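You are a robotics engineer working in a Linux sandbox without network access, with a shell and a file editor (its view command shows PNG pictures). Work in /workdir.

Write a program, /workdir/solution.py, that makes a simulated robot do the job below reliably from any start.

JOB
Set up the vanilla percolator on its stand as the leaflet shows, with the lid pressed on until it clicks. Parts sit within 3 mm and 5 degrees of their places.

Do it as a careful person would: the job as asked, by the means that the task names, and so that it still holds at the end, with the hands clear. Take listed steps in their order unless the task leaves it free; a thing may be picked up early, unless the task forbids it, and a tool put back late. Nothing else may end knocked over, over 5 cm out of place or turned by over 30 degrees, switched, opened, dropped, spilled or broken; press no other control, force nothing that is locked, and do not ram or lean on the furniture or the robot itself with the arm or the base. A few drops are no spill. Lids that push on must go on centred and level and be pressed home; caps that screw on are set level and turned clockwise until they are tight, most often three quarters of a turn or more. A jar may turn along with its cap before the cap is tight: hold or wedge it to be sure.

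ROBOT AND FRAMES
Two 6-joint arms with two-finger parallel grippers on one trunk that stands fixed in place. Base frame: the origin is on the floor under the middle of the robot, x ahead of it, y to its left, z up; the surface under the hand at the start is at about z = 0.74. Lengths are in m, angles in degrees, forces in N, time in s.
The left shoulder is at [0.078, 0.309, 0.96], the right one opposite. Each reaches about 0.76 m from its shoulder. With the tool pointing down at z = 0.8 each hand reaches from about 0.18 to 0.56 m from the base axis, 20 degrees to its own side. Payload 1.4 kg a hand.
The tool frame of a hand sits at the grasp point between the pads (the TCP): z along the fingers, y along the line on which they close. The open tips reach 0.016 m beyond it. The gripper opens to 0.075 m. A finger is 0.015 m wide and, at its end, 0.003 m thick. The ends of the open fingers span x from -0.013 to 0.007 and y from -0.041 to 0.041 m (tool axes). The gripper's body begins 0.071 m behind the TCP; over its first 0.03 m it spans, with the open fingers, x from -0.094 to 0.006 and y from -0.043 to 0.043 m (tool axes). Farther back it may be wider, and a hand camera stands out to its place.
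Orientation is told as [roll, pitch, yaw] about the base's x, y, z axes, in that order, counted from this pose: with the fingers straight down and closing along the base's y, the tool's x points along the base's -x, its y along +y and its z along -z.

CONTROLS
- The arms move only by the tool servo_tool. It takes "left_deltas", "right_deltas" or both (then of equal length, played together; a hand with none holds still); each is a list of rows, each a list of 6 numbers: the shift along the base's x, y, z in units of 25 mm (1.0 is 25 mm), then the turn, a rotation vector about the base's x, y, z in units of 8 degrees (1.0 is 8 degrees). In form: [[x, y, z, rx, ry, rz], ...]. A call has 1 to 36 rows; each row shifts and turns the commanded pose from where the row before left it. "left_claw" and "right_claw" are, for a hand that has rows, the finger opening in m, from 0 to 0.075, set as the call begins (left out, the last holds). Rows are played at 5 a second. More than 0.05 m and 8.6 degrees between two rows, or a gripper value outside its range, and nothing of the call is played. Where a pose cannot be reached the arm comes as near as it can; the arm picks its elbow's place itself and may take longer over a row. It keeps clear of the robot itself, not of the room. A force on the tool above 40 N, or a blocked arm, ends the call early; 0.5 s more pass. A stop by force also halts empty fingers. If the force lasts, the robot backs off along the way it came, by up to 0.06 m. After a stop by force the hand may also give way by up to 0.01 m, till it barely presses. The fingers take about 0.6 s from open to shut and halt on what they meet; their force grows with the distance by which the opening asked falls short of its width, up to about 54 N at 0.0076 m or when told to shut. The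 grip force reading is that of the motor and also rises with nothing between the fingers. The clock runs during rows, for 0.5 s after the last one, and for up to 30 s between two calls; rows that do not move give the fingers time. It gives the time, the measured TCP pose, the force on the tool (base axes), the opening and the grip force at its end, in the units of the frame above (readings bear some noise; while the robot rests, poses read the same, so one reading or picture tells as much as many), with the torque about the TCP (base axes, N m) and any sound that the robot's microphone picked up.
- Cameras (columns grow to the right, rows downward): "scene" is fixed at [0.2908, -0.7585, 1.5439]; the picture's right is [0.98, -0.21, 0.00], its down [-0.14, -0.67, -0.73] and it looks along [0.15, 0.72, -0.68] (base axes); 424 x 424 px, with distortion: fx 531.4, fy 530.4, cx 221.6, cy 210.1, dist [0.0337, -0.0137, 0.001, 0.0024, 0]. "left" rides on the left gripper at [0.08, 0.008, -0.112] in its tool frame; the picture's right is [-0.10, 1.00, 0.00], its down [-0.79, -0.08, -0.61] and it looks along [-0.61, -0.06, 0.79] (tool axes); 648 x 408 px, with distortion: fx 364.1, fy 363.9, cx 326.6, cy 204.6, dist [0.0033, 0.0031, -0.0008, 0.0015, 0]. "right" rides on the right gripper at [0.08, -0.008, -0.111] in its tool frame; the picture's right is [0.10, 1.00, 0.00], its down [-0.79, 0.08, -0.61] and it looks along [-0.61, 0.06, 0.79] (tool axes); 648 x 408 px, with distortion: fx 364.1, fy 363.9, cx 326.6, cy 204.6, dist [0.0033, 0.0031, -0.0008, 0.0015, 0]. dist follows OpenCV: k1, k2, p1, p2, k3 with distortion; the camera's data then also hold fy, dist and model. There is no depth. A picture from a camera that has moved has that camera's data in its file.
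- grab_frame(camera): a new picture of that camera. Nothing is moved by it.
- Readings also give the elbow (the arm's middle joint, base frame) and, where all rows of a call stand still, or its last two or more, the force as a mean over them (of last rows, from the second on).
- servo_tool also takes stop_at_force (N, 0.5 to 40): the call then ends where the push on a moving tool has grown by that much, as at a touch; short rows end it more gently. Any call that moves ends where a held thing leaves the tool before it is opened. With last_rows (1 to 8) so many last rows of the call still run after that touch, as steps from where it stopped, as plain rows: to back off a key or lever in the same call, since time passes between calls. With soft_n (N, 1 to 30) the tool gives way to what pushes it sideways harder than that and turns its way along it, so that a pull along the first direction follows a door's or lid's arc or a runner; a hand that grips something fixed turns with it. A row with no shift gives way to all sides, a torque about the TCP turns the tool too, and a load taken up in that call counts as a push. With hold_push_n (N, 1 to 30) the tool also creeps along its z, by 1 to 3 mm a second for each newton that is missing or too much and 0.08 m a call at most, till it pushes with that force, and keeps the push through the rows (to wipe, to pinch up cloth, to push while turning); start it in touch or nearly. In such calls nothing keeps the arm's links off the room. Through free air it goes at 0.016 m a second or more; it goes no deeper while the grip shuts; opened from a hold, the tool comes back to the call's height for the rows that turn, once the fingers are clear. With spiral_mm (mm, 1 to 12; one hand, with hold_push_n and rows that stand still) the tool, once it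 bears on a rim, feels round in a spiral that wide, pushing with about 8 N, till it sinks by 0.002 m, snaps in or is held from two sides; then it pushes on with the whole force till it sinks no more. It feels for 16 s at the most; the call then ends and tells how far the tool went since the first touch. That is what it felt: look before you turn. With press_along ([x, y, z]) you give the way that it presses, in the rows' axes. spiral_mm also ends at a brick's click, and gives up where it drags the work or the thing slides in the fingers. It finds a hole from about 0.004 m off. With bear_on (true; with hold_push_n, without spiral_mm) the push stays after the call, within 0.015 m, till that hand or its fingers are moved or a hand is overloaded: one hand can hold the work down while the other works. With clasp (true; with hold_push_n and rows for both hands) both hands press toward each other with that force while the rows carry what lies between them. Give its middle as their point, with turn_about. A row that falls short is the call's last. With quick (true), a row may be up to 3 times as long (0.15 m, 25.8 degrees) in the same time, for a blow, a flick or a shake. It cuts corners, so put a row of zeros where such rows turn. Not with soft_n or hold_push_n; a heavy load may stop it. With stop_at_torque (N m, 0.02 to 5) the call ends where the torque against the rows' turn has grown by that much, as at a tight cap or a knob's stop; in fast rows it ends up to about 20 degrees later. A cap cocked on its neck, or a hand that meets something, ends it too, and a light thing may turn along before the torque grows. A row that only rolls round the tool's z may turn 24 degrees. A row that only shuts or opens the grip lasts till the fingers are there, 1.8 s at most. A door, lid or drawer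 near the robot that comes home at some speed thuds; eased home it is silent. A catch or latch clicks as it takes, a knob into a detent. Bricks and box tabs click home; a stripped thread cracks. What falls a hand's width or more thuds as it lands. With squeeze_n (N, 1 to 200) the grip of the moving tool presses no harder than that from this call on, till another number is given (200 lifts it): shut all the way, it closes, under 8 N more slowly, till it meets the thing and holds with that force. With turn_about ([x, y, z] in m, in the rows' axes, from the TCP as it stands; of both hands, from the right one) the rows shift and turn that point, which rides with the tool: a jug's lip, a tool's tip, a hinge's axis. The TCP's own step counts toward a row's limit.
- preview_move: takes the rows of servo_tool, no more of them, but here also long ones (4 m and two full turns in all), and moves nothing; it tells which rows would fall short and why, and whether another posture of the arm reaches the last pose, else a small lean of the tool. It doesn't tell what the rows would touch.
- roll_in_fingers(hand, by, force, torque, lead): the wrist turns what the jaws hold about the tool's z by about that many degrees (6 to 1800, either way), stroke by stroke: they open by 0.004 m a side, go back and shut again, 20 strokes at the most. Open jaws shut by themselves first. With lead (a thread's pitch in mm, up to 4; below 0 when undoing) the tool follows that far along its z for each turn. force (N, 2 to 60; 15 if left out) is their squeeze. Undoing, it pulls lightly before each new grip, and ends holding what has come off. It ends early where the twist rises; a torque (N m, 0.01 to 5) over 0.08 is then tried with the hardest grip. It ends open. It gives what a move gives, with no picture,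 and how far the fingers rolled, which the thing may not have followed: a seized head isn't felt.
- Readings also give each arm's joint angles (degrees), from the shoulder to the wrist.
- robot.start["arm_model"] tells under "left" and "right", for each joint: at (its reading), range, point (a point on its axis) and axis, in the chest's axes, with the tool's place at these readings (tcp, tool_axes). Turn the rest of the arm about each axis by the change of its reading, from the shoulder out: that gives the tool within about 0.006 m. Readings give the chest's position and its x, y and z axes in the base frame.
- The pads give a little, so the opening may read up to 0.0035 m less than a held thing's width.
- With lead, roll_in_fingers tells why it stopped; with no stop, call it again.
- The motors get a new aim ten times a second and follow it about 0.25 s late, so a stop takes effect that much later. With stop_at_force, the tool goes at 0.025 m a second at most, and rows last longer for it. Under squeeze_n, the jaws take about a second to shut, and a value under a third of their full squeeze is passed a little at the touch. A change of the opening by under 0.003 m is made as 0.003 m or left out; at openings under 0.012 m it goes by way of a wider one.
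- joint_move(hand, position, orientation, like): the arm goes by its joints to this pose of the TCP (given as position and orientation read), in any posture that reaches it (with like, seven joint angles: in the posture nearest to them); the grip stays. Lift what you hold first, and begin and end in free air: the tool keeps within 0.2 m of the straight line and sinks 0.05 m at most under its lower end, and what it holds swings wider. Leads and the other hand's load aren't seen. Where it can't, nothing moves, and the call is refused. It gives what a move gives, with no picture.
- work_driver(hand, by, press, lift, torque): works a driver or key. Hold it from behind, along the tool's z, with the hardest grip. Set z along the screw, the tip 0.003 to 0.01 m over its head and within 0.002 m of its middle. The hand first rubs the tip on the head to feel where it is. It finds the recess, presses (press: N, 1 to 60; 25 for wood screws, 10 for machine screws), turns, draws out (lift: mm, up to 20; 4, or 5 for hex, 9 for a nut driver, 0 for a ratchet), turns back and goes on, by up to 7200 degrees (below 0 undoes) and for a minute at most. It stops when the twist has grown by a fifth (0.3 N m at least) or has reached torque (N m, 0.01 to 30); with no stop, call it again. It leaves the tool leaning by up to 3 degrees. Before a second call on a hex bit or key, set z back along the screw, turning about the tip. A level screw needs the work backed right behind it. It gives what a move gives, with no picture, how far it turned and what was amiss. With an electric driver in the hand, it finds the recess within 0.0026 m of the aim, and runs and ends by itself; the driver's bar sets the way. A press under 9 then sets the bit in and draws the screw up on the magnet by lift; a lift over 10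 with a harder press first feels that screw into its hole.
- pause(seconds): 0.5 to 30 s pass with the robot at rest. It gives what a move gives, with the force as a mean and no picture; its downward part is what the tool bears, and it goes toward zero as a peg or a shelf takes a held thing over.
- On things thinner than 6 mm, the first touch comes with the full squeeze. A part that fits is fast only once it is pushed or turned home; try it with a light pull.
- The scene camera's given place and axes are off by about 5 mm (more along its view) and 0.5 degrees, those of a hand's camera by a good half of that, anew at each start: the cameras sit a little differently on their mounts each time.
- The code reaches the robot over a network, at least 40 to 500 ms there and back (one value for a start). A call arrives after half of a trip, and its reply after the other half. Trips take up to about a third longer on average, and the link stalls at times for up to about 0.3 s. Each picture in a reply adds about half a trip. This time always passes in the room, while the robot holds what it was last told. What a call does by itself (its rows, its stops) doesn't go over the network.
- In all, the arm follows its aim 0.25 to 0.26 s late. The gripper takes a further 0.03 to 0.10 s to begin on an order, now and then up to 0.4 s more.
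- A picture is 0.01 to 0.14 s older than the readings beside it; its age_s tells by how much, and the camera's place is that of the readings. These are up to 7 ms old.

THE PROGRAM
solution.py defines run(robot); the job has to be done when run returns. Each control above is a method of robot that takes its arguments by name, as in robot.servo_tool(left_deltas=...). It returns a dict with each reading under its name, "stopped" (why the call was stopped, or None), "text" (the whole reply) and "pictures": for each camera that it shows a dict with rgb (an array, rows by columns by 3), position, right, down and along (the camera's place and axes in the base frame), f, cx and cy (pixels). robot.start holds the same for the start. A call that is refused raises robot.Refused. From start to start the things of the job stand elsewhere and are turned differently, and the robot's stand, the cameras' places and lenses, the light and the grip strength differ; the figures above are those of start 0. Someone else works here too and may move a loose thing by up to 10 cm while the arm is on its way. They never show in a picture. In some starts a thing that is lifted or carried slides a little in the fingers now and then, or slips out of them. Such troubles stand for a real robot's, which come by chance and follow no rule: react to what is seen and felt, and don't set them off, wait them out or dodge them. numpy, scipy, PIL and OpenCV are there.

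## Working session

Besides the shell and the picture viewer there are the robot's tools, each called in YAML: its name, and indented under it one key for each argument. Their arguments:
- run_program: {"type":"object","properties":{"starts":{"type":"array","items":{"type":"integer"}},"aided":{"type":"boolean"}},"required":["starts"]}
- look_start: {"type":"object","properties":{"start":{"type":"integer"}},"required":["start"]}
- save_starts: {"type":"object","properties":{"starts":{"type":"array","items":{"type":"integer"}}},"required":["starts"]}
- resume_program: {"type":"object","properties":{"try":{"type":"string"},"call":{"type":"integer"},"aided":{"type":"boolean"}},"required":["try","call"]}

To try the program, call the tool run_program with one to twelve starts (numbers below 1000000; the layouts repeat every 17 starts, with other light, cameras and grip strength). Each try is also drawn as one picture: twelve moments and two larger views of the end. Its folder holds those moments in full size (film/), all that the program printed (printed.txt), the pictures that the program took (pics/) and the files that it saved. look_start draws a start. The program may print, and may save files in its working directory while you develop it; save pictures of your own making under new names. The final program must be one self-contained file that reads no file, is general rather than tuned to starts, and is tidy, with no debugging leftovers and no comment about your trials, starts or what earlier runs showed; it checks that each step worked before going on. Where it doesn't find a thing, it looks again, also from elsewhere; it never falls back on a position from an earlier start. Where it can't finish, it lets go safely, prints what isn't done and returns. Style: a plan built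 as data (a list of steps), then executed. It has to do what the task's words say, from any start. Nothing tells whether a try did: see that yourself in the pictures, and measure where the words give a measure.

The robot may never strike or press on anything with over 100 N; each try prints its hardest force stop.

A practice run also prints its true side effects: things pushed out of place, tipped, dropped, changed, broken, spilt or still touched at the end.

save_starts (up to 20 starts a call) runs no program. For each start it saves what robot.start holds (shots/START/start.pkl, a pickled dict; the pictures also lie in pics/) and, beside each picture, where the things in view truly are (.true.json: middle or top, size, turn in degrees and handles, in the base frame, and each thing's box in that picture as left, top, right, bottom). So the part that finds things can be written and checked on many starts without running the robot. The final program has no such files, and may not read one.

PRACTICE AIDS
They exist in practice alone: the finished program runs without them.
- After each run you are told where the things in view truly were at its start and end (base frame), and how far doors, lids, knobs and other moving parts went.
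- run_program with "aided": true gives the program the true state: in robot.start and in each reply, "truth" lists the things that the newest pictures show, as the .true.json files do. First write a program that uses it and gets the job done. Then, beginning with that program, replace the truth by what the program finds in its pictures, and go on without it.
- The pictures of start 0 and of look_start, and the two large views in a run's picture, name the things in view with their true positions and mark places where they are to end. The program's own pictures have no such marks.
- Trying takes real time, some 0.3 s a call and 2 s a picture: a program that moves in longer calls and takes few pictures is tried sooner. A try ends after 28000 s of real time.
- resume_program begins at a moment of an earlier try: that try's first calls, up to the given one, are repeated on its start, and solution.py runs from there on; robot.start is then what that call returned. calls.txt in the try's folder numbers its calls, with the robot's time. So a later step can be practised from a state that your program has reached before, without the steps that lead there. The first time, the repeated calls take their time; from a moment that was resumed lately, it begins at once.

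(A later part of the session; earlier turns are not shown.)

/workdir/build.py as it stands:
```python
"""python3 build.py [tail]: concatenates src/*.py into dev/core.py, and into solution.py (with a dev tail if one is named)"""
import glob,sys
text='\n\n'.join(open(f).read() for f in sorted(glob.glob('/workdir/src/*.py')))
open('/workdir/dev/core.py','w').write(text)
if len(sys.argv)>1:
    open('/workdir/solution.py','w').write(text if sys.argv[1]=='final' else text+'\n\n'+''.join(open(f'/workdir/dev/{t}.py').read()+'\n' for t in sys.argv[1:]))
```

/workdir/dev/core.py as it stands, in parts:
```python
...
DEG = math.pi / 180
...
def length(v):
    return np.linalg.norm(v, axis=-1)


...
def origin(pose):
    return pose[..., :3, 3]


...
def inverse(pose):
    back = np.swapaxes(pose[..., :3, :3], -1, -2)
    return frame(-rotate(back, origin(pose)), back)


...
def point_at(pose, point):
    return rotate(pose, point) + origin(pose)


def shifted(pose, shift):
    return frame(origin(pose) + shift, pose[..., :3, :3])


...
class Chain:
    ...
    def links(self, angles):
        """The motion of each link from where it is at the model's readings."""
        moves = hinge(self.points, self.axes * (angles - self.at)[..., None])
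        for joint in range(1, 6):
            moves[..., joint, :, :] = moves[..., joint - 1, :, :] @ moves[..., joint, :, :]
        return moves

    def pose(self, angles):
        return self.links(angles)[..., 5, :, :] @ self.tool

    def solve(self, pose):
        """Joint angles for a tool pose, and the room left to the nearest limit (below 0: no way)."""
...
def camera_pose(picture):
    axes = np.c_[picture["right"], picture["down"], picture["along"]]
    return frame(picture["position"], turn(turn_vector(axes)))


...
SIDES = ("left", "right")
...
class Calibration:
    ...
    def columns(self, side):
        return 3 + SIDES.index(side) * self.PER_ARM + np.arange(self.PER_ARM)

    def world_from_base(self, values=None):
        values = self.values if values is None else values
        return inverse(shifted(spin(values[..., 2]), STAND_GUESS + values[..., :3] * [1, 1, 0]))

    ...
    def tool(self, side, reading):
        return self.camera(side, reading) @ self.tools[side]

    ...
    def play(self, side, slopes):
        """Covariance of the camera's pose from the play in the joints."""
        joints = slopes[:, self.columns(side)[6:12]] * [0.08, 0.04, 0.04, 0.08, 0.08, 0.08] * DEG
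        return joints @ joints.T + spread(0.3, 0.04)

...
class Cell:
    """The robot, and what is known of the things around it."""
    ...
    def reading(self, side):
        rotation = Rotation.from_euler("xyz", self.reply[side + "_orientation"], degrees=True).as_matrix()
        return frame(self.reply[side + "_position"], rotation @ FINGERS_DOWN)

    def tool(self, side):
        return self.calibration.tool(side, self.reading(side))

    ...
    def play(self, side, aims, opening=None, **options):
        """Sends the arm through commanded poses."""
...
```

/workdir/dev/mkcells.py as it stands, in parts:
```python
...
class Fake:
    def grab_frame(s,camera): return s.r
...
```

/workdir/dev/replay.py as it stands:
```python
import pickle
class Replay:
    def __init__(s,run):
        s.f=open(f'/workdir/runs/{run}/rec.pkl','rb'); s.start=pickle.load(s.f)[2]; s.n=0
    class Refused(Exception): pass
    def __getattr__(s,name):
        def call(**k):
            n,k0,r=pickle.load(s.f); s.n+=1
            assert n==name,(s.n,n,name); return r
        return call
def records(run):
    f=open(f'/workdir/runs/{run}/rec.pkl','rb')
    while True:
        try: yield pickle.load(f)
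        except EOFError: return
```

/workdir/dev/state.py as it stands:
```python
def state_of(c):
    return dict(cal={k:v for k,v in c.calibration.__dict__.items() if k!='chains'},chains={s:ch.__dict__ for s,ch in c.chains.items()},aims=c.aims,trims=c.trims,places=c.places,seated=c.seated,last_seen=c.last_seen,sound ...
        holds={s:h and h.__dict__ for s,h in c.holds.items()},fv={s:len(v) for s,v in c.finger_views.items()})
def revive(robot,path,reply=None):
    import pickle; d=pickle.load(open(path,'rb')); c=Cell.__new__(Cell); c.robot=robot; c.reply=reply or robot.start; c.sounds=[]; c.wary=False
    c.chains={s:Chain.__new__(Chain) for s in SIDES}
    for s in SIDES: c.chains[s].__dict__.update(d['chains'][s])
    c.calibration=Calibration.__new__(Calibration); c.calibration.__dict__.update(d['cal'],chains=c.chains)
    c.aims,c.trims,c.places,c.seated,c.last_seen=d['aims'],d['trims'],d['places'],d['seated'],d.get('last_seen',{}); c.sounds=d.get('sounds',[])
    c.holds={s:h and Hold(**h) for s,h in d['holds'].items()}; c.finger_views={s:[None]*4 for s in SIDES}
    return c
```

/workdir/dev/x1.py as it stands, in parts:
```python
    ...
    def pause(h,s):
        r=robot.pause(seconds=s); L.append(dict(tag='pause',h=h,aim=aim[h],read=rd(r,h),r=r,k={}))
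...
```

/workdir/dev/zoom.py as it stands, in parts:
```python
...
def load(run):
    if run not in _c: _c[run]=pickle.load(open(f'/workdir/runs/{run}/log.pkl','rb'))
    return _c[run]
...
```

```bash
cd /workdir && sed 's/ \+/ /g' runs/018_start64/log.txt
```

```text
aim [-2.1, 60.9, 33, 73.8, 89.9, -11.7] got [ 0.2 -0.1 0.6 -2.9 0.1 0.5] [-7.7, 0.8, -2.3] 5.8
 shot [ -1.8 60.4 34.8 70.3 90. -11.2] pitch 165.5 px [0. 0.5] 0.027
 shot [ -1.8 60.4 34.7 70.3 90. -11.2] pitch 165.4 px [ 4. -11.] 0.017
 shot [ -1.8 60.5 34.6 70.3 90. -11.2] pitch 165.4 px [ 8.6 -22.3] 0.018
 shot [ -1.8 60.5 34. 70.4 90. -11.2] pitch 165.0 px [ 10.9 -27.2] 0.029
 shot [ -1.8 60.5 34. 70.4 90. -11.2] pitch 164.9 px [ 10.4 -26.7] 0.019
 pause [ 0.2 0. 0.1 -2.8 0.1 0.5] [-2.8, 0.6, -1.9] 8.4
 pause [ 0.2 0. 0. -2.8 0.1 0.5] [-3.4, -0.1, -1.6] 10.1
 shot [ -1.8 60.7 33.7 70.5 90. -11.2] pitch 164.9 px [0. 0.5] 0.028
 shot [ -1.8 60.7 33.7 70.5 90. -11.2] pitch 164.9 px [0. 0.5] 0.019
 shot [ -1.8 60.7 33.7 70.5 90. -11.2] pitch 164.9 px [0. 0.5] 0.019
aim [-1.4, 47, 62, 52, 91, 1] got [-0.1 1.8 -1.6 1.8 -0.3 -0.3] [8.4, -0.2, 1.0] 12.3
 shot [-1.4 49.3 60.7 53.6 90.8 0.8] pitch 163.7 px [0. 0.5] 0.046
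 shot [-1.4 49.5 60.6 53.5 90.8 0.8] pitch 163.7 px [-0.4 6.6] 0.023
 shot [-1.4 49.3 60.5 53.2 90.8 0.8] pitch 163.0 px [-0.6 12.5] 0.014
 shot [-1.4 49.3 60.5 53.2 90.8 0.8] pitch 163.0 px [0.2 0.2] 0.024
 shot [-1.4 49.3 60.6 53.2 90.8 0.8] pitch 163.0 px [-0. 0.8] 0.035
 pause [-0.1 2.4 -1.3 1.3 -0.3 -0.3] [8.6, -0.7, 0.1] 14.9
 pause [-0.1 2.4 -1.2 1.3 -0.3 -0.3] [9.0, 0.2, 0.2] 16.6
 shot [-1.5 49.2 61.1 53.1 90.8 0.7] pitch 163.4 px [0. 0.5] 0.02
 shot [-1.5 49.2 61.1 53.1 90.8 0.7] pitch 163.4 px [0. 0.5] 0.044
 shot [-1.5 49.2 61.1 53. 90.8 0.7] pitch 163.4 px [0. 0.5] 0.045
aim [-1.4, 57.7, 35.6, 74.3, 91.3, 1.2] got [-0.1 -1.2 0.7 -0.9 -0.3 -0.1] [-9.0, 1.1, -2.7] 18.8
 shot [-1.5 55.7 37.1 72.4 91.1 1.1] pitch 165.2 px [0. 0.5] 0.014
 shot [-1.5 56.1 37.4 72.4 91.1 1.1] pitch 165.8 px [0.5 0. ] 0.015
 shot [-1.5 56.1 37.3 72.4 91.1 1.1] pitch 165.7 px [ 6.1 -17.9] 0.016
 shot [-1.5 56.1 37.3 72.3 91.1 1.1] pitch 165.7 px [0.5 0.8] 0.016
 shot [-1.5 56.1 37.2 72.3 91.1 1.1] pitch 165.7 px [-0.8 0.1] 0.017
 pause [-0.1 -1.3 0.5 -1.7 -0.3 -0.1] [-9.4, 1.2, -2.0] 21.4
 pause [-0.1 -1.3 0.5 -1.7 -0.3 -0.1] [-9.3, -0.5, -1.9] 23.0
 shot [-1.5 56.1 36.8 72.1 91.1 1.1] pitch 165.1 px [0. 0.5] 0.035
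 shot [-1.5 56.1 36.9 72.1 91.1 1.1] pitch 165.1 px [-0. 0.5] 0.026
 shot [-1.5 56.2 36.8 72.2 91.1 1.1] pitch 165.1 px [-0. 0.5] 0.037
aim [5.2, 59.2, 32.3, 77.3, 104.9, 70] got [-0.2 0.9 -1. -5.6 -0.3 -0.2] [5.2, 0.9, 0.6] 28.3
 shot [ 5.2 60.3 31.2 71.9 104.9 69.9] pitch 163.3 px [-0. 0.5] 0.04
 shot [ 5.2 60.3 31.2 71.9 104.9 69.9] pitch 163.4 px [0.3 0.9] 0.041
 shot [ 5.2 60.2 31.3 71.9 104.9 69.9] pitch 163.4 px [0.3 0.9] 0.041
 shot [ 5.2 60.2 31.3 71.9 104.9 69.9] pitch 163.4 px [0.3 0.9] 0.042
 shot [ 5.2 60.3 31.2 71.9 104.9 69.9] pitch 163.4 px [0.3 0.9] 0.043
 pause [-0.1 0.8 -0.1 -5.4 -0.3 -0.2] [3.0, 0.4, -1.1] 30.9
 pause [-0.1 0.8 -0.1 -5.4 -0.3 -0.2] [2.8, 0.4, -1.0] 32.5
 shot [ 5.2 60.1 32.1 72. 104.9 70. ] pitch 164.1 px [0. 0.5] 0.028
 shot [ 5.2 60.1 32.1 72. 104.9 70. ] pitch 164.1 px [-0. 0.5] 0.028
 shot [ 5.2 60.1 32.1 72. 104.9 70. ] pitch 164.1 px [-0. 0.5] 0.029
```

```bash
cd /workdir && export OMP_NUM_THREADS=1 OPENBLAS_NUM_THREADS=1 && cat > /tmp/q.py <<'EOF'
import sys; sys.path.insert(0,'/workdir/dev')
from core import *
from replay import records
np.set_printoptions(precision=1,suppress=True,linewidth=200)
groups=[]
for n,(name,k,r) in enumerate(records(sys.argv[1])):
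    if name=='servo_tool': groups.append([]); t=r['time']
    if name=='grab_frame': groups[-1].append((r['pictures'][k['camera']],r['taken'],t))
for g in groups:
    if not g: continue
    ref=cv2.cvtColor(g[-1][0]['rgb'],cv2.COLOR_RGB2GRAY); mask=np.zeros_like(ref); mask[5:150]=1
    pts=cv2.goodFeaturesToTrack(ref,40,0.05,8,mask=mask); o=[]
    for p,tk,t in g:
        new,st,_=cv2.calcOpticalFlowPyrLK(ref,cv2.cvtColor(p['rgb'],cv2.COLOR_RGB2GRAY),pts,None,winSize=(25,25),maxLevel=3)
        o.append('%s %s'%(str(tk)[-30:],np.median((new-pts)[:,0],0)))
    print(t,' | '.join(o))
EOF
python3 /tmp/q.py 018_start64
```

```text
5.8  [-8.1 28.3] |  [-5.4 17.1] |  [-2.1  5.6] |  [-0.6  0.8] |  [-0.4  0.5] |  [-0.1  0.3] |  [-0.1  0.6] |  [0. 0.]
12.3  [  7.5 -52.8] |  [ 27.9 -52.7] |  [ 36.8 -58. ] |  [ 28.3 -57.9] |  [  4.7 -62.8] |  [0.2 0.3] |  [0.1 0.1] |  [0. 0.]
18.8  [-4.2 56.8] |  [-4.  51.7] |  [-3.9 40.1] |  [-1.9 28.8] |  [-1.4 18.3] |  [-0.  -0.1] |  [-0.  -0.4] |  [0. 0.]
28.3  [-6.7 -6.1] |  [-6.3 -5.7] |  [-6.2 -5.7] |  [-6.3 -5.7] |  [-6.3 -5.7] |  [0. 0.] |  [ 0. -0.] |  [0. 0.]
```

```bash
cd /workdir && export OMP_NUM_THREADS=1 OPENBLAS_NUM_THREADS=1 && cat > /tmp/q.py <<'EOF'
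import sys; sys.path.insert(0,'/workdir/dev')
from core import *
from replay import records
groups=[]
for n,(name,k,r) in enumerate(records(sys.argv[1])):
    if name=='servo_tool': groups.append([]); print(r['text'][:900] if n<2 else '')
    if name=='grab_frame': groups[-1].append(r['pictures'][k['camera']]); last=r
print(last['text'],last['taken'])
rows=[np.hstack([cv2.resize(g[i]['rgb'][::-1,::-1],None,fx=.62,fy=.62,interpolation=cv2.INTER_AREA) for i in (0,4,7)]) for g in groups[:3]]
cv2.imwrite('/tmp/fit.png',np.vstack(rows)[...,::-1])
EOF
python3 /tmp/q.py 018_start64; head -30 runs/018_start64/calls.txt | cut -c1-100
```

```text
time: 5.8
left_position: [0.2782, 0.4352, 0.9683]
left_orientation: [0.7, 0.3, 0.1]
left_wrist_force: [0.9, -0.2, 0.5]
left_moment: [0.04, -0.01, 0.0]
left_grip_width: 0.075
left_gripper_force: 0.0
left_joint angles: [-26.8, 5.0, 0.0, 102.1, 72.9, 90.8, -26.8]
left_elbow: [0.0979, 0.319, 1.223]
right_position: [0.5781, -0.3255, 0.8866]
right_orientation: [-2.9, -14.4, 9.8]
right_wrist_force: [-7.7, 0.8, -2.3]
right_moment: [0.0, -0.27, 0.01]
right_grip_width: 0.075
right_gripper_force: 0.1
right_joint angles: [-1.9, 60.8, 0.0, 33.6, 70.9, 90.0, -11.2]
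right_elbow: [0.3099, -0.308, 1.0888]
right joints allow a turn about the tool's z of: [130.0, -110.0]
chest position: [0.0, -0.0001, 0.9601]
chest axes: [[1.0, 0.0, 0.0], [0.0, 1.0, 0.0], [0.0, 0.0, 1.0]]



taken 
1 5.8 s servo_tool
2 5.9 s grab_frame
3 6.1 s grab_frame
4 6.3 s grab_frame
5 6.5 s grab_frame
6 6.7 s grab_frame
7 8.4 s pause
8 10.1 s pause
9 10.2 s grab_frame
10 10.4 s grab_frame
11 10.6 s grab_frame
12 12.3 s servo_tool
13 12.4 s grab_frame
14 12.7 s grab_frame
15 12.8 s grab_frame
16 13.1 s grab_frame
17 13.3 s grab_frame
18 14.9 s pause
19 16.6 s pause
20 16.7 s grab_frame
21 16.9 s grab_frame
22 17.1 s grab_frame
23 18.8 s servo_tool
24 18.9 s grab_frame
25 19.1 s grab_frame
26 19.3 s grab_frame
27 19.5 s grab_frame
28 19.7 s grab_frame
29 21.4 s pause
30 23.0 s pause
```

View /tmp/fit.png

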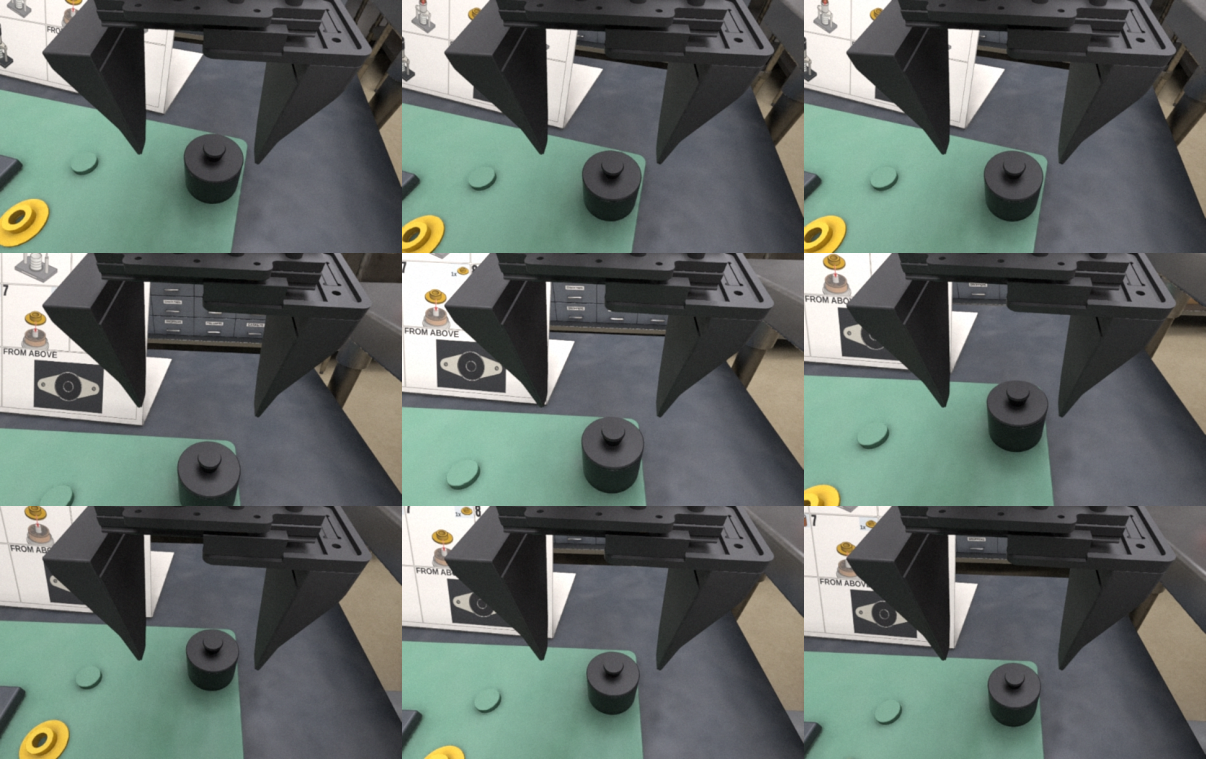

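```bash
cd /workdir && cat > dev/x8.py <<'EOF'
def run(robot):
    import pickle
    c=Cell(robot); rng=np.random.default_rng(5); out=[]
    def shot(side):
        p=robot.grab_frame(camera=side)['pictures'][side]
        return cv2.cvtColor(np.ascontiguousarray(p['rgb']),cv2.COLOR_RGB2GRAY), c.chains[side].solve(camera_pose(p)@inverse(c.calibration.mounts[side]))[0]/DEG
    for side,sg in (('right',1),('left',-1)):
        ch=c.chains[side]; k=0
        while k<22:
            g=rng.uniform([0,10,30,0,90,0],[15,62,120,84,90,0])*[sg,1,1,1,1,1]; T=ch.pose(np.radians(g)); q0=ch.solve(c.aims[side])[0]
            if not(.88<T[2,3]<1.0 and .3<T[0,3]<.6 and 135<g[1:4].sum()<185): continue
            if k%2 and g[2]>60: continue
            span=abs(g-q0/DEG).max(); n=max(4,int(span/rng.uniform(2,5))); s=np.linspace(0,1,n+1)[1:,None]; s=s*s*(3-2*s)
            A=ch.pose(q0+(np.radians(g)-q0)*s)
            if origin(A)[:,2].min()<.875 or length(np.diff(origin(np.r_[[c.aims[side]],A]),axis=0)).max()>.048: continue
            k+=1
            try: c.play(side,np.r_[A,A[-1:]])
            except (Trouble,robot.Refused): continue
            r=c.reply; a=shot(side); r2=robot.pause(seconds=2.5); b=shot(side)
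            out.append((side,q0/DEG,g,n,a,b,r[side+'_wrist_force'])); pickle.dump(out,open('out.pkl','wb'))
EOF
python3 build.py x8
```

```text
(no output)
```

run_program:
  starts: [64,56,53]

```text
start 64: the program ran to its end; ended at 292 s after 176 calls; force stops 0; side effects: none; picture: runs/019_start64/film.png
truly, at the start (base frame, m): receiving beaker middle [0.456, 0.294, 0.773], turned -32.0 degrees; bridge plate middle [0.59, 0.16, 0.76], turned -90.0 degrees; percolator body middle [0.445, 0.136, 0.793], turned -57.0 degrees; stemmed sieve middle [0.407, 0.044, 0.789], turned 153.0 degrees; vanilla basket middle [0.434, -0.404, 0.761], turned -4.0 degrees; spreader disc middle [0.507, -0.162, 0.754], turned -116.0 degrees; percolator lid middle [0.601, -0.326, 0.776], turned -159.0 degrees; cheesecloth middle [0.58, 0.459, 0.768], its own corners [[0.564, 0.44, 0.749], [0.523, 0.351, 0.744], [0.556, 0.523, 0.77], [0.62, 0.607, 0.741]], 21% lying open; percolator stand middle [0.51, -0.04, 0.799], turned -90.0 degrees; percolator board middle [0.53, -0.04, 0.76], turned -90.0 degrees; tape dispenser middle [0.3, -0.6, 0.936], turned 90.0 degrees
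truly, at the end (base frame, m): receiving beaker middle [0.456, 0.294, 0.773], turned -32.0 degrees; bridge plate middle [0.59, 0.16, 0.76], turned -90.0 degrees; percolator body middle [0.445, 0.136, 0.793], turned -57.0 degrees; stemmed sieve middle [0.407, 0.044, 0.789], turned 153.0 degrees; vanilla basket middle [0.434, -0.404, 0.761], turned -4.0 degrees; spreader disc middle [0.507, -0.162, 0.754], turned -116.0 degrees; percolator lid middle [0.601, -0.326, 0.776], turned -159.0 degrees; cheesecloth middle [0.58, 0.459, 0.768], its own corners [[0.564, 0.44, 0.749], [0.523, 0.351, 0.744], [0.556, 0.523, 0.77], [0.62, 0.607, 0.741]], 21% lying open; percolator stand middle [0.51, -0.04, 0.799], turned -90.0 degrees; percolator board middle [0.53, -0.04, 0.76], turned -90.0 degrees; stapler middle [0.51, -0.61, 0.916], turned 80.0 degrees; percolator leaflet middle [0.799, -0.029, 0.873], turned -93.0 degrees; stapler arm middle [0.51, -0.609, 0.941], turned to -0.0 degrees (shut 0.0, open 9.0); tape dispenser middle [0.3, -0.6, 0.936], turned 90.0 degrees
truly, parts that move: stapler arm turns from 0 (shut) to 9 (open) degrees: -0 at the start, -0 to -0 on the way, -0 at the end

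start 56: the program ran to its end; ended at 320 s after 173 calls; force stops 0; side effects: none; picture: runs/019_start56/film.png
truly, at the start (base frame, m): receiving beaker middle [0.478, 0.172, 0.776], turned 41.0 degrees; bridge plate middle [0.64, 0.21, 0.76], turned -90.0 degrees; percolator body middle [0.473, 0.284, 0.793], turned -157.0 degrees; stemmed sieve middle [0.457, -0.133, 0.789], turned -42.0 degrees; vanilla basket middle [0.462, -0.263, 0.78], turned 95.0 degrees; spreader disc middle [0.7, 0.021, 0.754], turned 150.0 degrees; percolator lid middle [0.569, -0.295, 0.776], turned -33.0 degrees; tape dispenser middle [0.35, -0.55, 0.936], turned 90.0 degrees; percolator stand middle [0.56, 0.01, 0.799], turned -90.0 degrees; percolator board middle [0.58, 0.01, 0.76], turned -90.0 degrees; stapler middle [0.56, -0.56, 0.916], turned 80.0 degrees; stapler arm middle [0.56, -0.559, 0.941], turned to -0.0 degrees (shut 0.0, open 9.0); cheesecloth middle [0.63, 0.509, 0.768], its own corners [[0.614, 0.49, 0.749], [0.573, 0.401, 0.744], [0.606, 0.573, 0.77], [0.67, 0.657, 0.741]], 21% lying open
truly, at the end (base frame, m): receiving beaker middle [0.478, 0.172, 0.776], turned 41.0 degrees; bridge plate middle [0.64, 0.21, 0.76], turned -90.0 degrees; percolator body middle [0.473, 0.284, 0.793], turned -157.0 degrees; stemmed sieve middle [0.457, -0.133, 0.789], turned -42.0 degrees; vanilla basket middle [0.504, -0.225, 0.78], turned 93.0 degrees; spreader disc middle [0.7, 0.021, 0.754], turned 150.0 degrees; percolator lid middle [0.569, -0.295, 0.776], turned -33.0 degrees; cheesecloth middle [0.63, 0.509, 0.768], its own corners [[0.614, 0.49, 0.749], [0.573, 0.401, 0.744], [0.606, 0.573, 0.77], [0.67, 0.657, 0.741]], 21% lying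 open; percolator stand middle [0.56, 0.01, 0.799], turned -90.0 degrees; percolator board middle [0.58, 0.01, 0.76], turned -90.0 degrees; tape dispenser middle [0.35, -0.55, 0.936], turned 90.0 degrees; stapler middle [0.56, -0.56, 0.916], turned 80.0 degrees; stapler arm middle [0.56, -0.559, 0.941], turned to -0.0 degrees (shut 0.0, open 9.0)
truly, parts that move: stapler arm turns from 0 (shut) to 9 (open) degrees: -0 at the start, -0 to -0 on the way, -0 at the end

start 53: the program ran to its end; ended at 350 s after 176 calls; force stops 0; side effects: none; picture: runs/019_start53/film.png
truly, at the start (base frame, m): receiving beaker middle [0.399, 0.129, 0.776], turned 25.0 degrees; bridge plate middle [0.59, 0.21, 0.76], turned -90.0 degrees; percolator body middle [0.382, 0.243, 0.785], turned 157.0 degrees; stemmed sieve middle [0.401, -0.092, 0.789], turned -166.0 degrees; vanilla basket middle [0.341, -0.283, 0.761], turned 89.0 degrees; spreader disc middle [0.661, 0.121, 0.754], turned -172.0 degrees; percolator lid middle [0.472, -0.262, 0.776], turned -63.0 degrees; percolator stand middle [0.51, 0.01, 0.799], turned -90.0 degrees; percolator board middle [0.53, 0.01, 0.76], turned -90.0 degrees; cheesecloth middle [0.58, 0.509, 0.768], its own corners [[0.564, 0.49, 0.749], [0.523, 0.401, 0.744], [0.556, 0.573, 0.77], [0.62, 0.657, 0.741]], 21% lying open; tape dispenser middle [0.3, -0.55, 0.936], turned 90.0 degrees
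truly, at the end (base frame, m): receiving beaker middle [0.399, 0.129, 0.776], turned 25.0 degrees; bridge plate middle [0.59, 0.21, 0.76], turned -90.0 degrees; percolator body middle [0.382, 0.243, 0.785], turned 157.0 degrees; stemmed sieve middle [0.401, -0.092, 0.789], turned -166.0 degrees; vanilla basket middle [0.341, -0.283, 0.761], turned 89.0 degrees; spreader disc middle [0.661, 0.121, 0.754], turned -172.0 degrees; percolator lid middle [0.472, -0.262, 0.776], turned -63.0 degrees; cheesecloth middle [0.58, 0.509, 0.768], its own corners [[0.564, 0.49, 0.749], [0.523, 0.401, 0.744], [0.556, 0.573, 0.77], [0.62, 0.657, 0.741]], 21% lying open; percolator stand middle [0.51, 0.01, 0.799], turned -90.0 degrees; percolator board middle [0.53, 0.01, 0.76], turned -90.0 degrees; stapler middle [0.51, -0.56, 0.916], turned 80.0 degrees; stapler arm middle [0.51, -0.559, 0.941], turned to -0.0 degrees (shut 0.0, open 9.0); tape dispenser middle [0.3, -0.55, 0.936], turned 90.0 degrees; percolator leaflet middle [0.807, 0.032, 0.873], turned -89.0 degrees
truly, parts that move: stapler arm turns from 0 (shut) to 9 (open) degrees: -0 at the start, -0 to -0 on the way, -0 at the end
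```

```bash
cd /workdir && export OMP_NUM_THREADS=1 OPENBLAS_NUM_THREADS=1 && cat > dev/t20.py <<'EOF'
import sys,pickle; sys.path.insert(0,'/workdir/dev')
from core import *
np.set_printoptions(precision=0,suppress=True,linewidth=200)
rows={}
for run in sys.argv[1:]:
    for side,q0,g,n,(a,qa),(b,qb),F in pickle.load(open(f'/workdir/runs/{run}/out.pkl','rb')):
        mask=np.zeros_like(a); mask[5:190]=1
        sift=cv2.SIFT_create(contrastThreshold=.01); ka,da=sift.detectAndCompute(a,mask); kb,db=sift.detectAndCompute(b,mask)
        m=[x for x,y in cv2.BFMatcher().knnMatch(da,db,k=2) if x.distance<.7*y.distance]
        d=np.median([np.subtract(ka[x.queryIdx].pt,kb[x.trainIdx].pt) for x in m],0) if len(m)>3 else np.full(2,np.nan)
        rows.setdefault((side,tuple(g.round(1))),[q0,g,n]).append('%s: %5.1f (lag %4.1f %4.1f %4.1f)'%(run[-2:],d[1]/6.35-(qa-qb)[1:4].sum(),*(qb-g)[1:4]))
for (side,_),(q0,g,n,*t) in sorted(rows.items(),key=lambda kv:(kv[0][0],kv[1][1][2])): print(side[0],g[1:4],'d',(g-q0)[1:4],n,' | '.join(t))
EOF
python3 dev/t20.py 019_start64 019_start56 019_start53
```

```text
l [54. 32. 70.] d [ 41. -75.  52.] 27 64:   0.0 (lag  0.6 -0.9  0.5) | 53:  -0.0 (lag -1.1  1.7 -1.3)
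l [61. 34. 68.] d [ 51. -55.   6.] 11 64:  -0.0 (lag  0.3 -1.2  0.2) | 56:   1.3 (lag  0.4 -0.3 -0.2)
l [48. 35. 82.] d [ 15. -40.   9.] 12 56:   0.0 (lag  0.1 -0.3 -2.0)
l [52. 36. 73.] d [ 11. -17.   0.] 8 64:   0.0 (lag  0.6 -0.7  0.4) | 53:   0.0 (lag -0.1 -0.1  0.0)
l [47. 38. 80.] d [ 23. -35.  31.] 15 64:   0.0 (lag -0.7  1.0 -0.8) | 53:   0.0 (lag  0.1 -0.3  0.0)
l [51. 39. 84.] d [ 16. -24.  39.] 12 64:  -0.0 (lag  0.1 -0.6 -0.2) | 53:   0.0 (lag -0.2  0.0 -0.3)
l [50. 39. 61.] d [ 30. -49. -15.] 18 56:   0.0 (lag  0.2 -0.7  0.3)
l [55. 43. 81.] d [ 30. -34.  21.] 7 53:  -0.0 (lag -0.8  0.6 -0.5)
l [43. 44. 81.] d [ 28. -61.  17.] 27 64:  -0.0 (lag  0.0 -0.3  0.0) | 53:   0.0 (lag  0.3 -0.9  0.5)
l [42. 44. 71.] d [ 31. -46.  10.] 20 53:   0.0 (lag -0.0 -0.5  0.4)
l [46. 44. 65.] d [  9. -15.  11.] 4 56:   0.0 (lag -0.2 -0.0 -0.3)
l [50. 45. 79.] d [ 33. -52.  53.] 19 64:  -0.0 (lag -0.3 -0.0 -0.6) | 56:   0.0 (lag -0.8  0.9 -0.9)
l [47. 46. 76.] d [ 4.  2. -5.] 4 64:  -0.0 (lag -0.3 -0.1  0.1) | 53:  -0.0 (lag  0.4 -1.4  0.9)
l [48. 47. 63.] d [ 5. -5. -5.] 4 64:   0.0 (lag -0.2 -0.2  0.2) | 53:  -0.0 (lag -0.1 -0.4  0.5)
l [49. 49. 84.] d [ 33. -55.  51.] 19 56:   0.0 (lag -0.6  0.7 -0.6)
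l [38. 52. 77.] d [ 10. -29.   1.] 8 56:   0.0 (lag  0.2 -0.6  0.2)
l [43. 52. 68.] d [-11.  20.  -2.] 5 64:  -0.0 (lag  0.5 -0.3  0.2) | 53:   0.0 (lag  0.1  0.3 -0.0)
l [41. 54. 72.] d [-10.  15. -12.] 4 64:   0.0 (lag  0.7 -0.4  0.3) | 56:  -0.0 (lag  0.5 -0.4  0.1) | 53:  -0.0 (lag  1.0 -0.9  0.6)
l [39. 54. 75.] d [ 23. -36.  12.] 11 53:  -0.0 (lag -0.1 -0.3  0.2)
l [36. 56. 73.] d [  2. -24.  51.] 14 64:   0.0 (lag  0.0  0.1 -0.1) | 56:   0.0 (lag  0.2 -0.1 -0.1)
l [48. 57. 73.] d [ 29. -37.  15.] 7 56:  -0.0 (lag -0.3  0.2 -0.6)
l [36. 57. 71.] d [-11.  11.  -5.] 4 64:  -0.0 (lag  0.8 -0.6  0.3) | 53:  -0.0 (lag  0.6 -0.5  0.4)
l [46. 57. 79.] d [-3.  1.  6.] 4 56:  -0.0 (lag  0.7 -0.5  0.2)
l [38. 58. 53.] d [ 18. -26.  14.] 7 56:   0.0 (lag -0.7  1.3 -1.3)
l [41. 59. 59.] d [ -2. -12.  18.] 7 64:   0.0 (lag  0.3 -0.1  0.0) | 53:  -0.0 (lag  0.3 -0.0 -0.2)
l [35. 63. 45.] d [ -6.   4. -13.] 6 64:   0.0 (lag  0.8 -0.5  0.6) | 53:   0.0 (lag  0.6 -0.2  0.3)
l [28. 70. 76.] d [-21.  21.  -7.] 7 56:  -0.0 (lag  0.6 -0.7  0.4)
l [42. 70. 41.] d [ -6.  23. -22.] 6 64:   0.0 (lag  1.2 -1.2  0.8) | 53:   0.0 (lag  0.7 -0.5  0.4)
l [25. 73. 49.] d [-28.  37. -24.] 13 64:  -0.0 (lag  0.7 -0.6  0.3) | 53:   0.0 (lag  0.7 -0.7  0.6)
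l [32. 75. 73.] d [-8. 21.  1.] 4 56:  -0.0 (lag  0.1  0.3  0.1)
l [24. 77. 60.] d [-15.  23. -15.] 4 53:   0.0 (lag  0.1  0.6 -0.3)
l [34. 80. 22.] d [-27.  46. -46.] 19 64:  -0.0 (lag  1.0 -0.9  0.5) | 56:  -0.0 (lag  0.9 -0.8  0.5)
l [28. 80. 76.] d [-23.  41.  16.] 8 56:  -0.0 (lag  0.5 -0.2 -0.1)
l [20. 85. 39.] d [ 15.  -9. -43.] 11 56:   0.0 (lag -0.1 -0.1  0.3)
l [20. 88. 76.] d [-27.  54.  -6.] 26 56:  -0.0 (lag -0.1  0.3 -0.2)
l [10. 89. 62.] d [-26.  32.  -9.] 9 64:   0.0 (lag  0.8 -0.8  0.6) | 53:   0.0 (lag  0.5 -0.4  0.5)
l [16. 90. 63.] d [-26.  46.  -8.] 12 53:   0.0 (lag  0.2  0.0 -0.1)
l [19. 93. 58.] d [-18.  42. -19.] 8 56:  -0.0 (lag  0.4 -0.2  0.1)
l [17. 97. 27.] d [-19.  41. -46.] 11 64:   0.0 (lag  0.5 -0.4  0.3) | 56:  -0.0 (lag  0.7 -0.5  0.2)
l [ 16. 104.  33.] d [-29.  46. -46.] 22 56:  -0.0 (lag  0.6 -0.4  0.5)
l [ 15. 105.  64.] d [-32.  67. -16.] 15 64:  -0.0 (lag  0.4 -0.1  0.1) | 53:  -0.0 (lag  0.3 -0.0  0.1)
l [ 13. 107.  18.] d [  7.   4. -54.] 15 64:  -0.0 (lag -0.4  0.0  0.2) | 53:  -0.0 (lag -0.3 -0.2  0.5)
r [46. 37. 82.] d [ 10. -35.  46.] 16 64:  -0.0 (lag -1.0  1.9 -6.5) | 56:   0.0 (lag -0.5  1.2 -1.1) | 53:  -0.0 (lag -0.2  0.2 -0.4)
r [59. 38. 71.] d [ 50. -48. -14.] 15 64:   3.6 (lag  0.7  1.8 -0.2) | 56:  -0.3 (lag  0.2  0.1  0.1) | 53:  -0.0 (lag -0.6  0.3  0.3)
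r [50. 38. 71.] d [ 25. -62.  60.] 28 64:   0.0 (lag -0.0 -0.0 -0.4) | 56:   0.0 (lag  0.1 -0.1 -0.3) | 53:   0.0 (lag -0.5  0.9 -0.7)
r [57. 43. 68.] d [ 36. -59.  34.] 14 64:  -0.0 (lag -0.6  1.7 -1.3)
r [56. 44. 61.] d [ 28. -34.  29.] 8 64:   0.7 (lag -0.6  1.5 -0.9) | 56:  -0.0 (lag -0.4  0.5 -0.6) | 53:  -0.0 (lag -0.7  0.8 -0.5)
r [45. 48. 55.] d [ 10. -23.  -1.] 11 64:   0.0 (lag -0.2 -0.1  0.0) | 56:  -0.1 (lag  0.3 -0.9  0.6) | 53:   0.0 (lag -0.2 -0.2  0.4)
r [45. 50. 74.] d [  5. -23.   7.] 9 64:   0.0 (lag -0.0  0.3 -0.4) | 56:  -0.0 (lag -0.1 -0.3  0.2) | 53:  -0.0 (lag -0.3  0.3 -0.2)
r [39. 52. 62.] d [-20.  14.  -9.] 5 64:  -4.5 (lag -0.2  0.5  0.1) | 56:   0.0 (lag  0.5  0.0 -0.0) | 53:   0.0 (lag  0.6 -0.7  0.5)
r [41. 52. 59.] d [ 26. -51.   3.] 11 64:  -0.0 (lag  0.1 -0.6  0.1) | 56:   0.0 (lag -0.1 -0.4  0.4) | 53:   0.0 (lag -0.4  0.2  0.2)
r [40. 56. 65.] d [ 12. -16.   7.] 4 64:  -0.0 (lag -0.5  0.7 -0.6) | 56:   0.0 (lag  0.3 -0.2 -0.2) | 53:   0.0 (lag -0.0 -0.6  0.4)
r [37. 57. 61.] d [ 27. -41.   9.] 8 64:   0.0 (lag -0.2  0.2 -0.4) | 56:   0.0 (lag -0.1 -0.1 -0.1) | 53:   0.0 (lag -0.3  0.1  0.1)
r [34. 58. 80.] d [ 13. -45.  46.] 13 56:  -0.0 (lag -0.2  0.0 -0.1) | 53:   0.0 (lag -0.6  0.7 -0.6)
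r [39. 58. 84.] d [  2. -19.  40.] 16 64:  -0.0 (lag  0.1 -0.3 -3.3) | 56:  -0.0 (lag  0.2 -0.1 -0.4) | 53:   0.1 (lag  0.3 -0.3 -0.1)
r [32. 62. 56.] d [ -2.   4. -24.] 6 56:   0.0 (lag  0.5 -0.3  0.6) | 53:  -0.0 (lag  0.8 -1.3  1.1)
r [35. 71. 56.] d [-4. 19. -6.] 4 64:  -0.0 (lag -0.0  0.4 -0.1) | 56:  -0.0 (lag  0.4 -0.1  0.0) | 53:   0.0 (lag  0.4 -0.3  0.2)
r [35. 71. 36.] d [-21.  28. -25.] 7 64:  -0.0 (lag  0.6 -0.3  0.1) | 56:   0.0 (lag  0.4  0.2 -0.0) | 53:   0.0 (lag  0.6 -0.3  0.5)
r [28. 72. 57.] d [-9. 15. -4.] 4 64:   0.0 (lag  0.4  0.3 -0.1) | 56:  -0.0 (lag  0.5  0.3 -0.5) | 53:  -0.0 (lag  0.0  0.5 -0.3)
r [40. 73. 67.] d [-17.  30.  -1.] 6 64:  -0.4 (lag  0.1 -0.0 -0.2)
r [28. 77. 32.] d [-12.  25. -27.] 5 64:   0.0 (lag  0.4  0.3 -0.0) | 56:   0.0 (lag  0.6 -0.3  0.1) | 53:   0.0 (lag  0.4 -0.2  0.2)
r [37. 77. 44.] d [ -4.  22. -21.] 5 64:  -0.0 (lag  0.4 -0.1  0.3) | 56:  -0.0 (lag  0.8 -0.9  0.9) | 53:   0.0 (lag  0.6 -0.7  0.8)
r [11. 97. 53.] d [-39.  59. -19.] 12 64:  -0.0 (lag  0.3 -0.6  0.0) | 56:   0.0 (lag  0.1  0.2 -0.1) | 53:  -0.0 (lag  0.3 -0.4  0.3)
r [ 24. 101.  11.] d [-20.  50. -63.] 13 64:   0.0 (lag  0.6 -0.2  0.3) | 56:   0.0 (lag  0.8 -0.7  0.6) | 53:   0.0 (lag  0.5 -0.4  0.4)
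r [ 21. 102.  35.] d [-25.  66. -48.] 23 64:  -0.0 (lag  0.4  0.1 -0.1) | 56:  -0.0 (lag  0.6 -0.5  0.3) | 53:  -0.0 (lag  0.4 -0.4  0.5)
r [ 14. 103.  56.] d [-31.  55.   1.] 19 64:  -0.0 (lag  0.4 -0.1  0.1) | 56:  -0.0 (lag  0.6 -0.5 -0.0) | 53:  -0.0 (lag  0.1 -0.1  0.0)
```

```bash
cd /workdir && export OMP_NUM_THREADS=1 OPENBLAS_NUM_THREADS=1 && cat > dev/t21.py <<'EOF'
import sys,glob,pickle; sys.path.insert(0,'/workdir/dev')
from core import *
from replay import records
exec(open('/workdir/dev/state.py').read())
np.set_printoptions(precision=1,suppress=True,linewidth=200)
class R: start=None
def cell(run):
    f=max(glob.glob(f'/workdir/runs/{run}/state_*.pkl'),key=lambda p:int(p.split('_')[-1][:-4])); return revive(R,f,{'a':1})
def show(c,side,q,true_stand,note=''):
    cal=c.calibration; ch=c.chains[side]; T=cal.tool(side,ch.pose(np.radians(q)))
    a=ch.solve(inverse(cal.world_from_base())@T)[0]/DEG; b=ch.solve(shifted(T,true_stand))[0]/DEG
    print(side[0],np.array(q)[1:4],'est',a[1:4],'true',b[1:4],note)
c=cell('016_start64'); S=np.array([.51,-.04,.748]); print(origin(inverse(c.calibration.world_from_base()))*1e3)
for q,n in (([-1.8,60.7,33.7,70.5,90,-11],'stuck'),([-1.5,56.1,36.8,72.1,91,1],'stuck?'),([5.2,60.1,32.1,72,105,70],'stuck'),([7,45,39,75.5,90,0],'stuck'),([7,39,57.7,80.7,90,0],'stuck'),([7,59.7,39.8,71,90,0],'drift 3.6'),([7,50,38,71,90,0],'0'),([7,56.4,44.7,67,90,0],'0'),([7,55.4,45.5,60,90,0],'0.7')): show(c,'right',q,S,n)
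for q,n in (([-7,54.6,31,70.5,90,0],'0'),([-7,61,33,68,90,0],'0'),([-7,51,38.4,84,90,0],'0')): show(c,'left',q,S,n)
c=cell('016_start56'); S=np.array([.56,.01,.748]); print(origin(inverse(c.calibration.world_from_base()))*1e3)
for q,n in (([-7,61.4,33.7,68,90,0],'1.3'),([-7,48,35,80,90,0],'stuck'),([19.6,57.5,32.7,65.1,80.8,-12.2],'alarm')): show(c,'left',q,S,n)
for q,n in (([7,59,38,71,90,0],'-0.3'),([7,45.5,38,81,90,0],'0')): show(c,'right',q,S,n)
for r in sorted(glob.glob('/workdir/runs/016*')):
    c=cell(r.split('/')[-1]); print(r[-2:],origin(inverse(c.calibration.world_from_base()))*1e3,[ (c.calibration.values[c.calibration.columns(s)][:3]*1e3,c.calibration.values[c.calibration.columns(s)][9]/DEG) for s in SIDES])
EOF
python3 dev/t21.py | sed 's/ \+/ /g; s/array//g; s/np.float64//g' | cut -c1-170
```

```text
[491.7 -39.3 748. ]
r [60.7 33.7 70.5] est [63.9 28.5 78.8] true [71.8 13.7 85.7] stuck
r [56.1 36.8 72.1] est [58.9 32.5 79.9] true [68.8 13.7 88.7] stuck?
r [60.1 32.1 72. ] est [65.3 23. 82.3] true [70.5 13.7 86.3] stuck
r [45. 39. 75.5] est [46.9 36.7 82.3] true [59.1 13.7 93. ] stuck
r [39. 57.7 80.7] est [40.4 56.2 86.9] true [47.1 44.6 91.8] stuck
r [59.7 39.8 71. ] est [62.2 36. 78.6] true [73.7 13.7 89.4] drift 3.6
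r [50 38 71] est [52.1 35.1 78.2] true [63.5 13.7 88.1] 0
r [56.4 44.7 67. ] est [58.5 41.8 74.1] true [72.8 13.7 87.9] 0
r [55.4 45.5 60. ] est [57.4 42.8 67.1] true [72.2 13.7 81.3] 0.7
l [54.6 31. 70.5] est [49.7 40.2 68.9] true [63.5 13.7 81.6] 0
l [61 33 68] est [56.5 41.6 66.5] true [70.8 13.7 80.2] 0
l [51. 38.4 84. ] est [47.3 45. 83.5] true [56.5 28. 91.4] 0
[551.4 16.4 748. ]
l [61.4 33.7 68. ] est [63.2 30.8 73.2] true [71.9 13.8 81.6] 1.3
l [48 35 80] est [49.1 33.4 84.5] true [59.3 13.8 94. ] stuck
l [57.5 32.7 65.1] est [59.7 29.1 70.7] true [67.6 13.8 78.1] alarm
r [59 38 71] est [56.1 43. 69.3] true [59.1 37.5 71.9] -0.3
r [45.5 38. 81. ] est [42.8 42.4 79.8] true [45.6 37.3 82. ] 0
52 [498.5 -90. 748. ] [(([ 2.4, 1.6, -4.3]), (2.5746577500274532)), (([-1.7, -1.6, -0.8]), (1.5124116536377274))]
53 [508.9 16. 748. ] [(([ 3.7, -2.3, -3.6]), (1.2375719866755923)), (([-3.4, 2.1, -1.5]), (-1.4041726929498808))]
54 [ 505.7 -143.2 748. ] [(([ 1.2, 1.2, -2.9]), (0.7740307996962255)), (([-0.8, -1. , -1.7]), (0.7024313184139015))]
55 [516.6 -92.2 748. ] [(([ 3.1, -0.4, -3. ]), (-0.7282269445030776)), (([-3. , 0.5, -1.1]), (-2.196724756932447))]
56 [551.4 16.4 748. ] [(([ 4.1, -2.8, -4.9]), (3.789551494844371)), (([-5.1, 2.6, -1.5]), (0.33632060436290123))]
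58 [512.2 -43.5 748. ] [(([ 5.7, 0.3, -3. ]), (0.2143900592355532)), (([-5.5, -0.4, -1. ]), (-1.9862268466948525))]
61 [ 515.9 -139.5 748. ] [(([ 1.7, 0.8, -1. ]), (-1.7641373566317804)), (([-1.6, -0.7, 0.8]), (-2.5520982444251077))]
64 [491.7 -39.3 748. ] [(([-5.8, 2.2, -3.9]), (2.148495470216286)), (([ 6.6, -2.2, -3.8]), (5.459750186942614))]
65 [ 556.5 -143.8 748. ] [(([-8.3, -2.4, -2.2]), (-1.4014466496905447)), (([ 7.2, 2.6, -4. ]), (2.696454752620164))]
```

```bash
cd /workdir && export OMP_NUM_THREADS=1 OPENBLAS_NUM_THREADS=1 && cat > dev/t22.py <<'EOF'
exec(open('/workdir/dev/t21.py').read().split('def show')[0])
def margin(ch,pose):
    q=ch.solve(pose)[0]; T=ch.pose(q); P=point_at(ch.links(q),ch.points)
    return (length(P[2]-P[1])+length(P[3]-P[2])-length(P[3]+origin(pose)-origin(T)-P[1]))*1e3,q[3]/DEG
ST={52:(.51,-.09),53:(.51,.01),54:(.51,-.14),55:(.51,-.09),56:(.56,.01),58:(.51,-.04),61:(.51,-.14),64:(.51,-.04),65:(.56,-.14)}
X=[]
for s,xy in ST.items():
    c=cell(f'016_start{s}'); cal=c.calibration; d=np.r_[xy,.748]-origin(inverse(cal.world_from_base()))
    for side in SIDES: v=cal.values[cal.columns(side)]; X.append(np.r_[(v[:3]+d)*1e3,v[3:12]/DEG,v[16:19]*1e3,side=='left'])
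X=np.array(X); print(X.mean(0),X.std(0),sep='\n')
for k in range(3):
    A=np.c_[np.ones(len(X)),X[:,[9,10,11]]]; w=np.linalg.lstsq(A,X[:,k],rcond=None)[0]; print(k,w.round(2),(X[:,k]-A@w).std())
for s in (64,56,53):
    c=cell(f'016_start{s}'); cal=c.calibration; o=[]
    for side,q0,g,n,(a,qa),(b,qb),F in pickle.load(open(f'/workdir/runs/019_start{s}/out.pkl','rb')):
        ch=c.chains[side]; m=margin(ch,shifted(cal.tool(side,ch.pose(np.radians(g))),np.r_[ST[s],.748]))
        if m[0]<6 or m[1]>85: o.append((m[0],'%d %s %s margin %.1f (read %.1f) j4 %.1f lag %s'%(s,side[0],g[1:4].round(),m[0],margin(ch,ch.pose(np.radians(g)))[0],m[1],(qb-g)[1:4])))
    for _,t in sorted(o): print(t)
EOF
python3 dev/t22.py | sed 's/ \+/ /g'
```

```text
[ 3.6 -0.1 -2.4 0. -0.9 0. 0.1 0.1 0.1 0.5 0.3 -0.4 -0.6 0.8 -0.9 0.5]
[9. 4.1 1.5 0.1 0.2 0.1 0.2 0.2 0.2 2.2 1.3 2.7 1.7 1.5 2.3 0.5]
0 [ 1.8 4.1 -0.4 0.4] 1.2774225440913989
1 [ 0.7 -0.5 -1.5 -0. ] 3.4385848532226717
2 [-2.1 -0.5 0.1 0.1] 0.8755504637951522
64 r [59. 38. 71.] margin -10.5 (read 11.3) j4 88.2 lag [ 0.7 1.8 -0.2]
64 r [46. 37. 82.] margin -7.5 (read 10.2) j4 98.6 lag [-1. 1.9 -6.5]
64 r [50. 38. 71.] margin -6.3 (read 11.9) j4 88.6 lag [-0. -0. -0.4]
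64 r [56. 44. 61.] margin -4.1 (read 17.4) j4 81.5 lag [-0.6 1.5 -0.9]
64 r [57. 43. 68.] margin -3.7 (read 16.8) j4 88.1 lag [-0.6 1.7 -1.3]
64 l [54. 32. 70.] margin -0.7 (read 6.5) j4 81.8 lag [ 0.6 -0.9 0.5]
64 l [61. 34. 68.] margin 0.1 (read 8.1) j4 79.4 lag [ 0.3 -1.2 0.2]
64 l [52. 36. 73.] margin 2.5 (read 9.8) j4 80.7 lag [ 0.6 -0.7 0.4]
64 l [51. 39. 84.] margin 4.4 (read 12.2) j4 91.2 lag [ 0.1 -0.6 -0.2]
64 r [45. 48. 55.] margin 4.6 (read 22.5) j4 69.6 lag [-0.2 -0.1 0. ]
64 l [47. 38. 80.] margin 4.6 (read 11.9) j4 86.9 lag [-0.7 1. -0.8]
64 r [45. 50. 74.] margin 6.4 (read 26.1) j4 88.4 lag [-0. 0.3 -0.4]
64 l [43. 44. 81.] margin 10.2 (read 17.3) j4 86.5 lag [ 0. -0.3 0. ]
64 r [39. 58. 84.] margin 20.5 (read 38.5) j4 94.3 lag [ 0.1 -0.3 -3.3]
56 l [61. 34. 68.] margin -3.1 (read 8.1) j4 81.9 lag [ 0.4 -0.3 -0.2]
56 l [48. 35. 82.] margin -2.1 (read 8.4) j4 95.6 lag [ 0.1 -0.3 -2. ]
56 l [50. 39. 61.] margin 3.0 (read 12.5) j4 70.8 lag [ 0.2 -0.7 0.3]
56 l [50. 45. 79.] margin 7.7 (read 19.6) j4 88.2 lag [-0.8 0.9 -0.9]
56 l [49. 49. 84.] margin 13.8 (read 24.4) j4 91.4 lag [-0.6 0.7 -0.6]
56 l [46. 57. 79.] margin 24.8 (read 36.7) j4 86.1 lag [ 0.7 -0.5 0.2]
53 l [54. 32. 70.] margin 4.3 (read 6.4) j4 73.2 lag [-1.1 1.7 -1.3]
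53 l [51. 39. 84.] margin 9.8 (read 12.2) j4 86.5 lag [-0.2 0. -0.3]
```

```bash
cd /workdir && export OMP_NUM_THREADS=1 OPENBLAS_NUM_THREADS=1 && cat > dev/t23.py <<'EOF'
exec(open('/workdir/dev/t21.py').read().split('def show')[0])
ST={52:(.51,-.09),53:(.51,.01),54:(.51,-.14),55:(.51,-.09),56:(.56,.01),58:(.51,-.04),61:(.51,-.14),64:(.51,-.04),65:(.56,-.14)}
rng=np.random.default_rng(0); Q=np.radians(rng.uniform([-45,0,40,-30,60,-30],[45,60,130,85,120,30],(3000,6))); E=[];S=[];X=[]
for s,xy in ST.items():
    c=cell(f'016_start{s}'); cal=c.calibration; c.reply=next(records(f'016_start{s}'))[2]; d=np.r_[xy,.748]-origin(inverse(cal.world_from_base()))
    for side in SIDES:
        sg=np.array([1,-1 if side=='left' else 1,1]); ch=c.chains[side]; T=ch.pose(Q*np.array([sg[1],1,1,1,1,1])) 
        E.append((origin(cal.tool(side,T))+np.r_[xy,.748]-origin(T))*1e3*sg); S.append((origin(c.tool(side))+np.r_[xy,.748]-origin(c.reading(side)))*1e3*sg)
        v=cal.values[cal.columns(side)]; X.append(np.r_[(v[:3]+d)*1e3*sg,v[9:12]/DEG*[1,sg[1],sg[1]]])
E=np.array(E); S=np.array(S); X=np.array(X); print('start',S.mean(0),S.std(0))
sd=length(E.std(0)); 
for i in np.argsort(sd)[:6]: print(Q[i]/DEG,E[:,i].mean(0),E[:,i].std(0))
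print(np.percentile(sd,[10,50,90]))
for k in range(3):
    A=np.c_[np.ones(len(X)),X[:,3:]]; w=np.linalg.lstsq(A,X[:,k],rcond=None)[0]; print(k,w.round(2),(X[:,k]-A@w).std())
EOF
python3 dev/t23.py | sed 's/ \+/ /g'
```

```text
start [-1.8 0.2 1.6] [1.4 4.1 0.6]
[ 1.7 43.1 67.9 63.4 102.6 2.4] [-1.6 0.7 1.7] [0.4 0.8 1. ]
[ 2.8 8.5 108.6 59.5 104.1 9.6] [-1.6 0.7 2. ] [0.5 0.8 0.9]
[ -1.2 37. 99.2 45.7 84.2 -18.1] [-0.6 -1.2 2.2] [0.9 0.7 0.7]
[ -0.6 19.4 112.9 51.7 97.7 10.9] [-0.6 0.2 2.4] [0.4 0.8 1.1]
[ -1.3 44.7 117.5 15.3 110.2 18.7] [-0.2 1.1 2.2] [0.7 0.6 1.1]
[ -1. 54.8 117.9 10.6 103.7 22.9] [0.8 0.6 2.5] [0.8 0.7 1.2]
[ 4.1 8.8 14.5]
0 [ 1.5 4.1 0.3 -0. ] 1.7764107536590747
1 [ 0.1 -0. -1.4 -0. ] 3.623307946208447
2 [-2.1 -0.5 0.2 0.1] 0.8700745134351117
```

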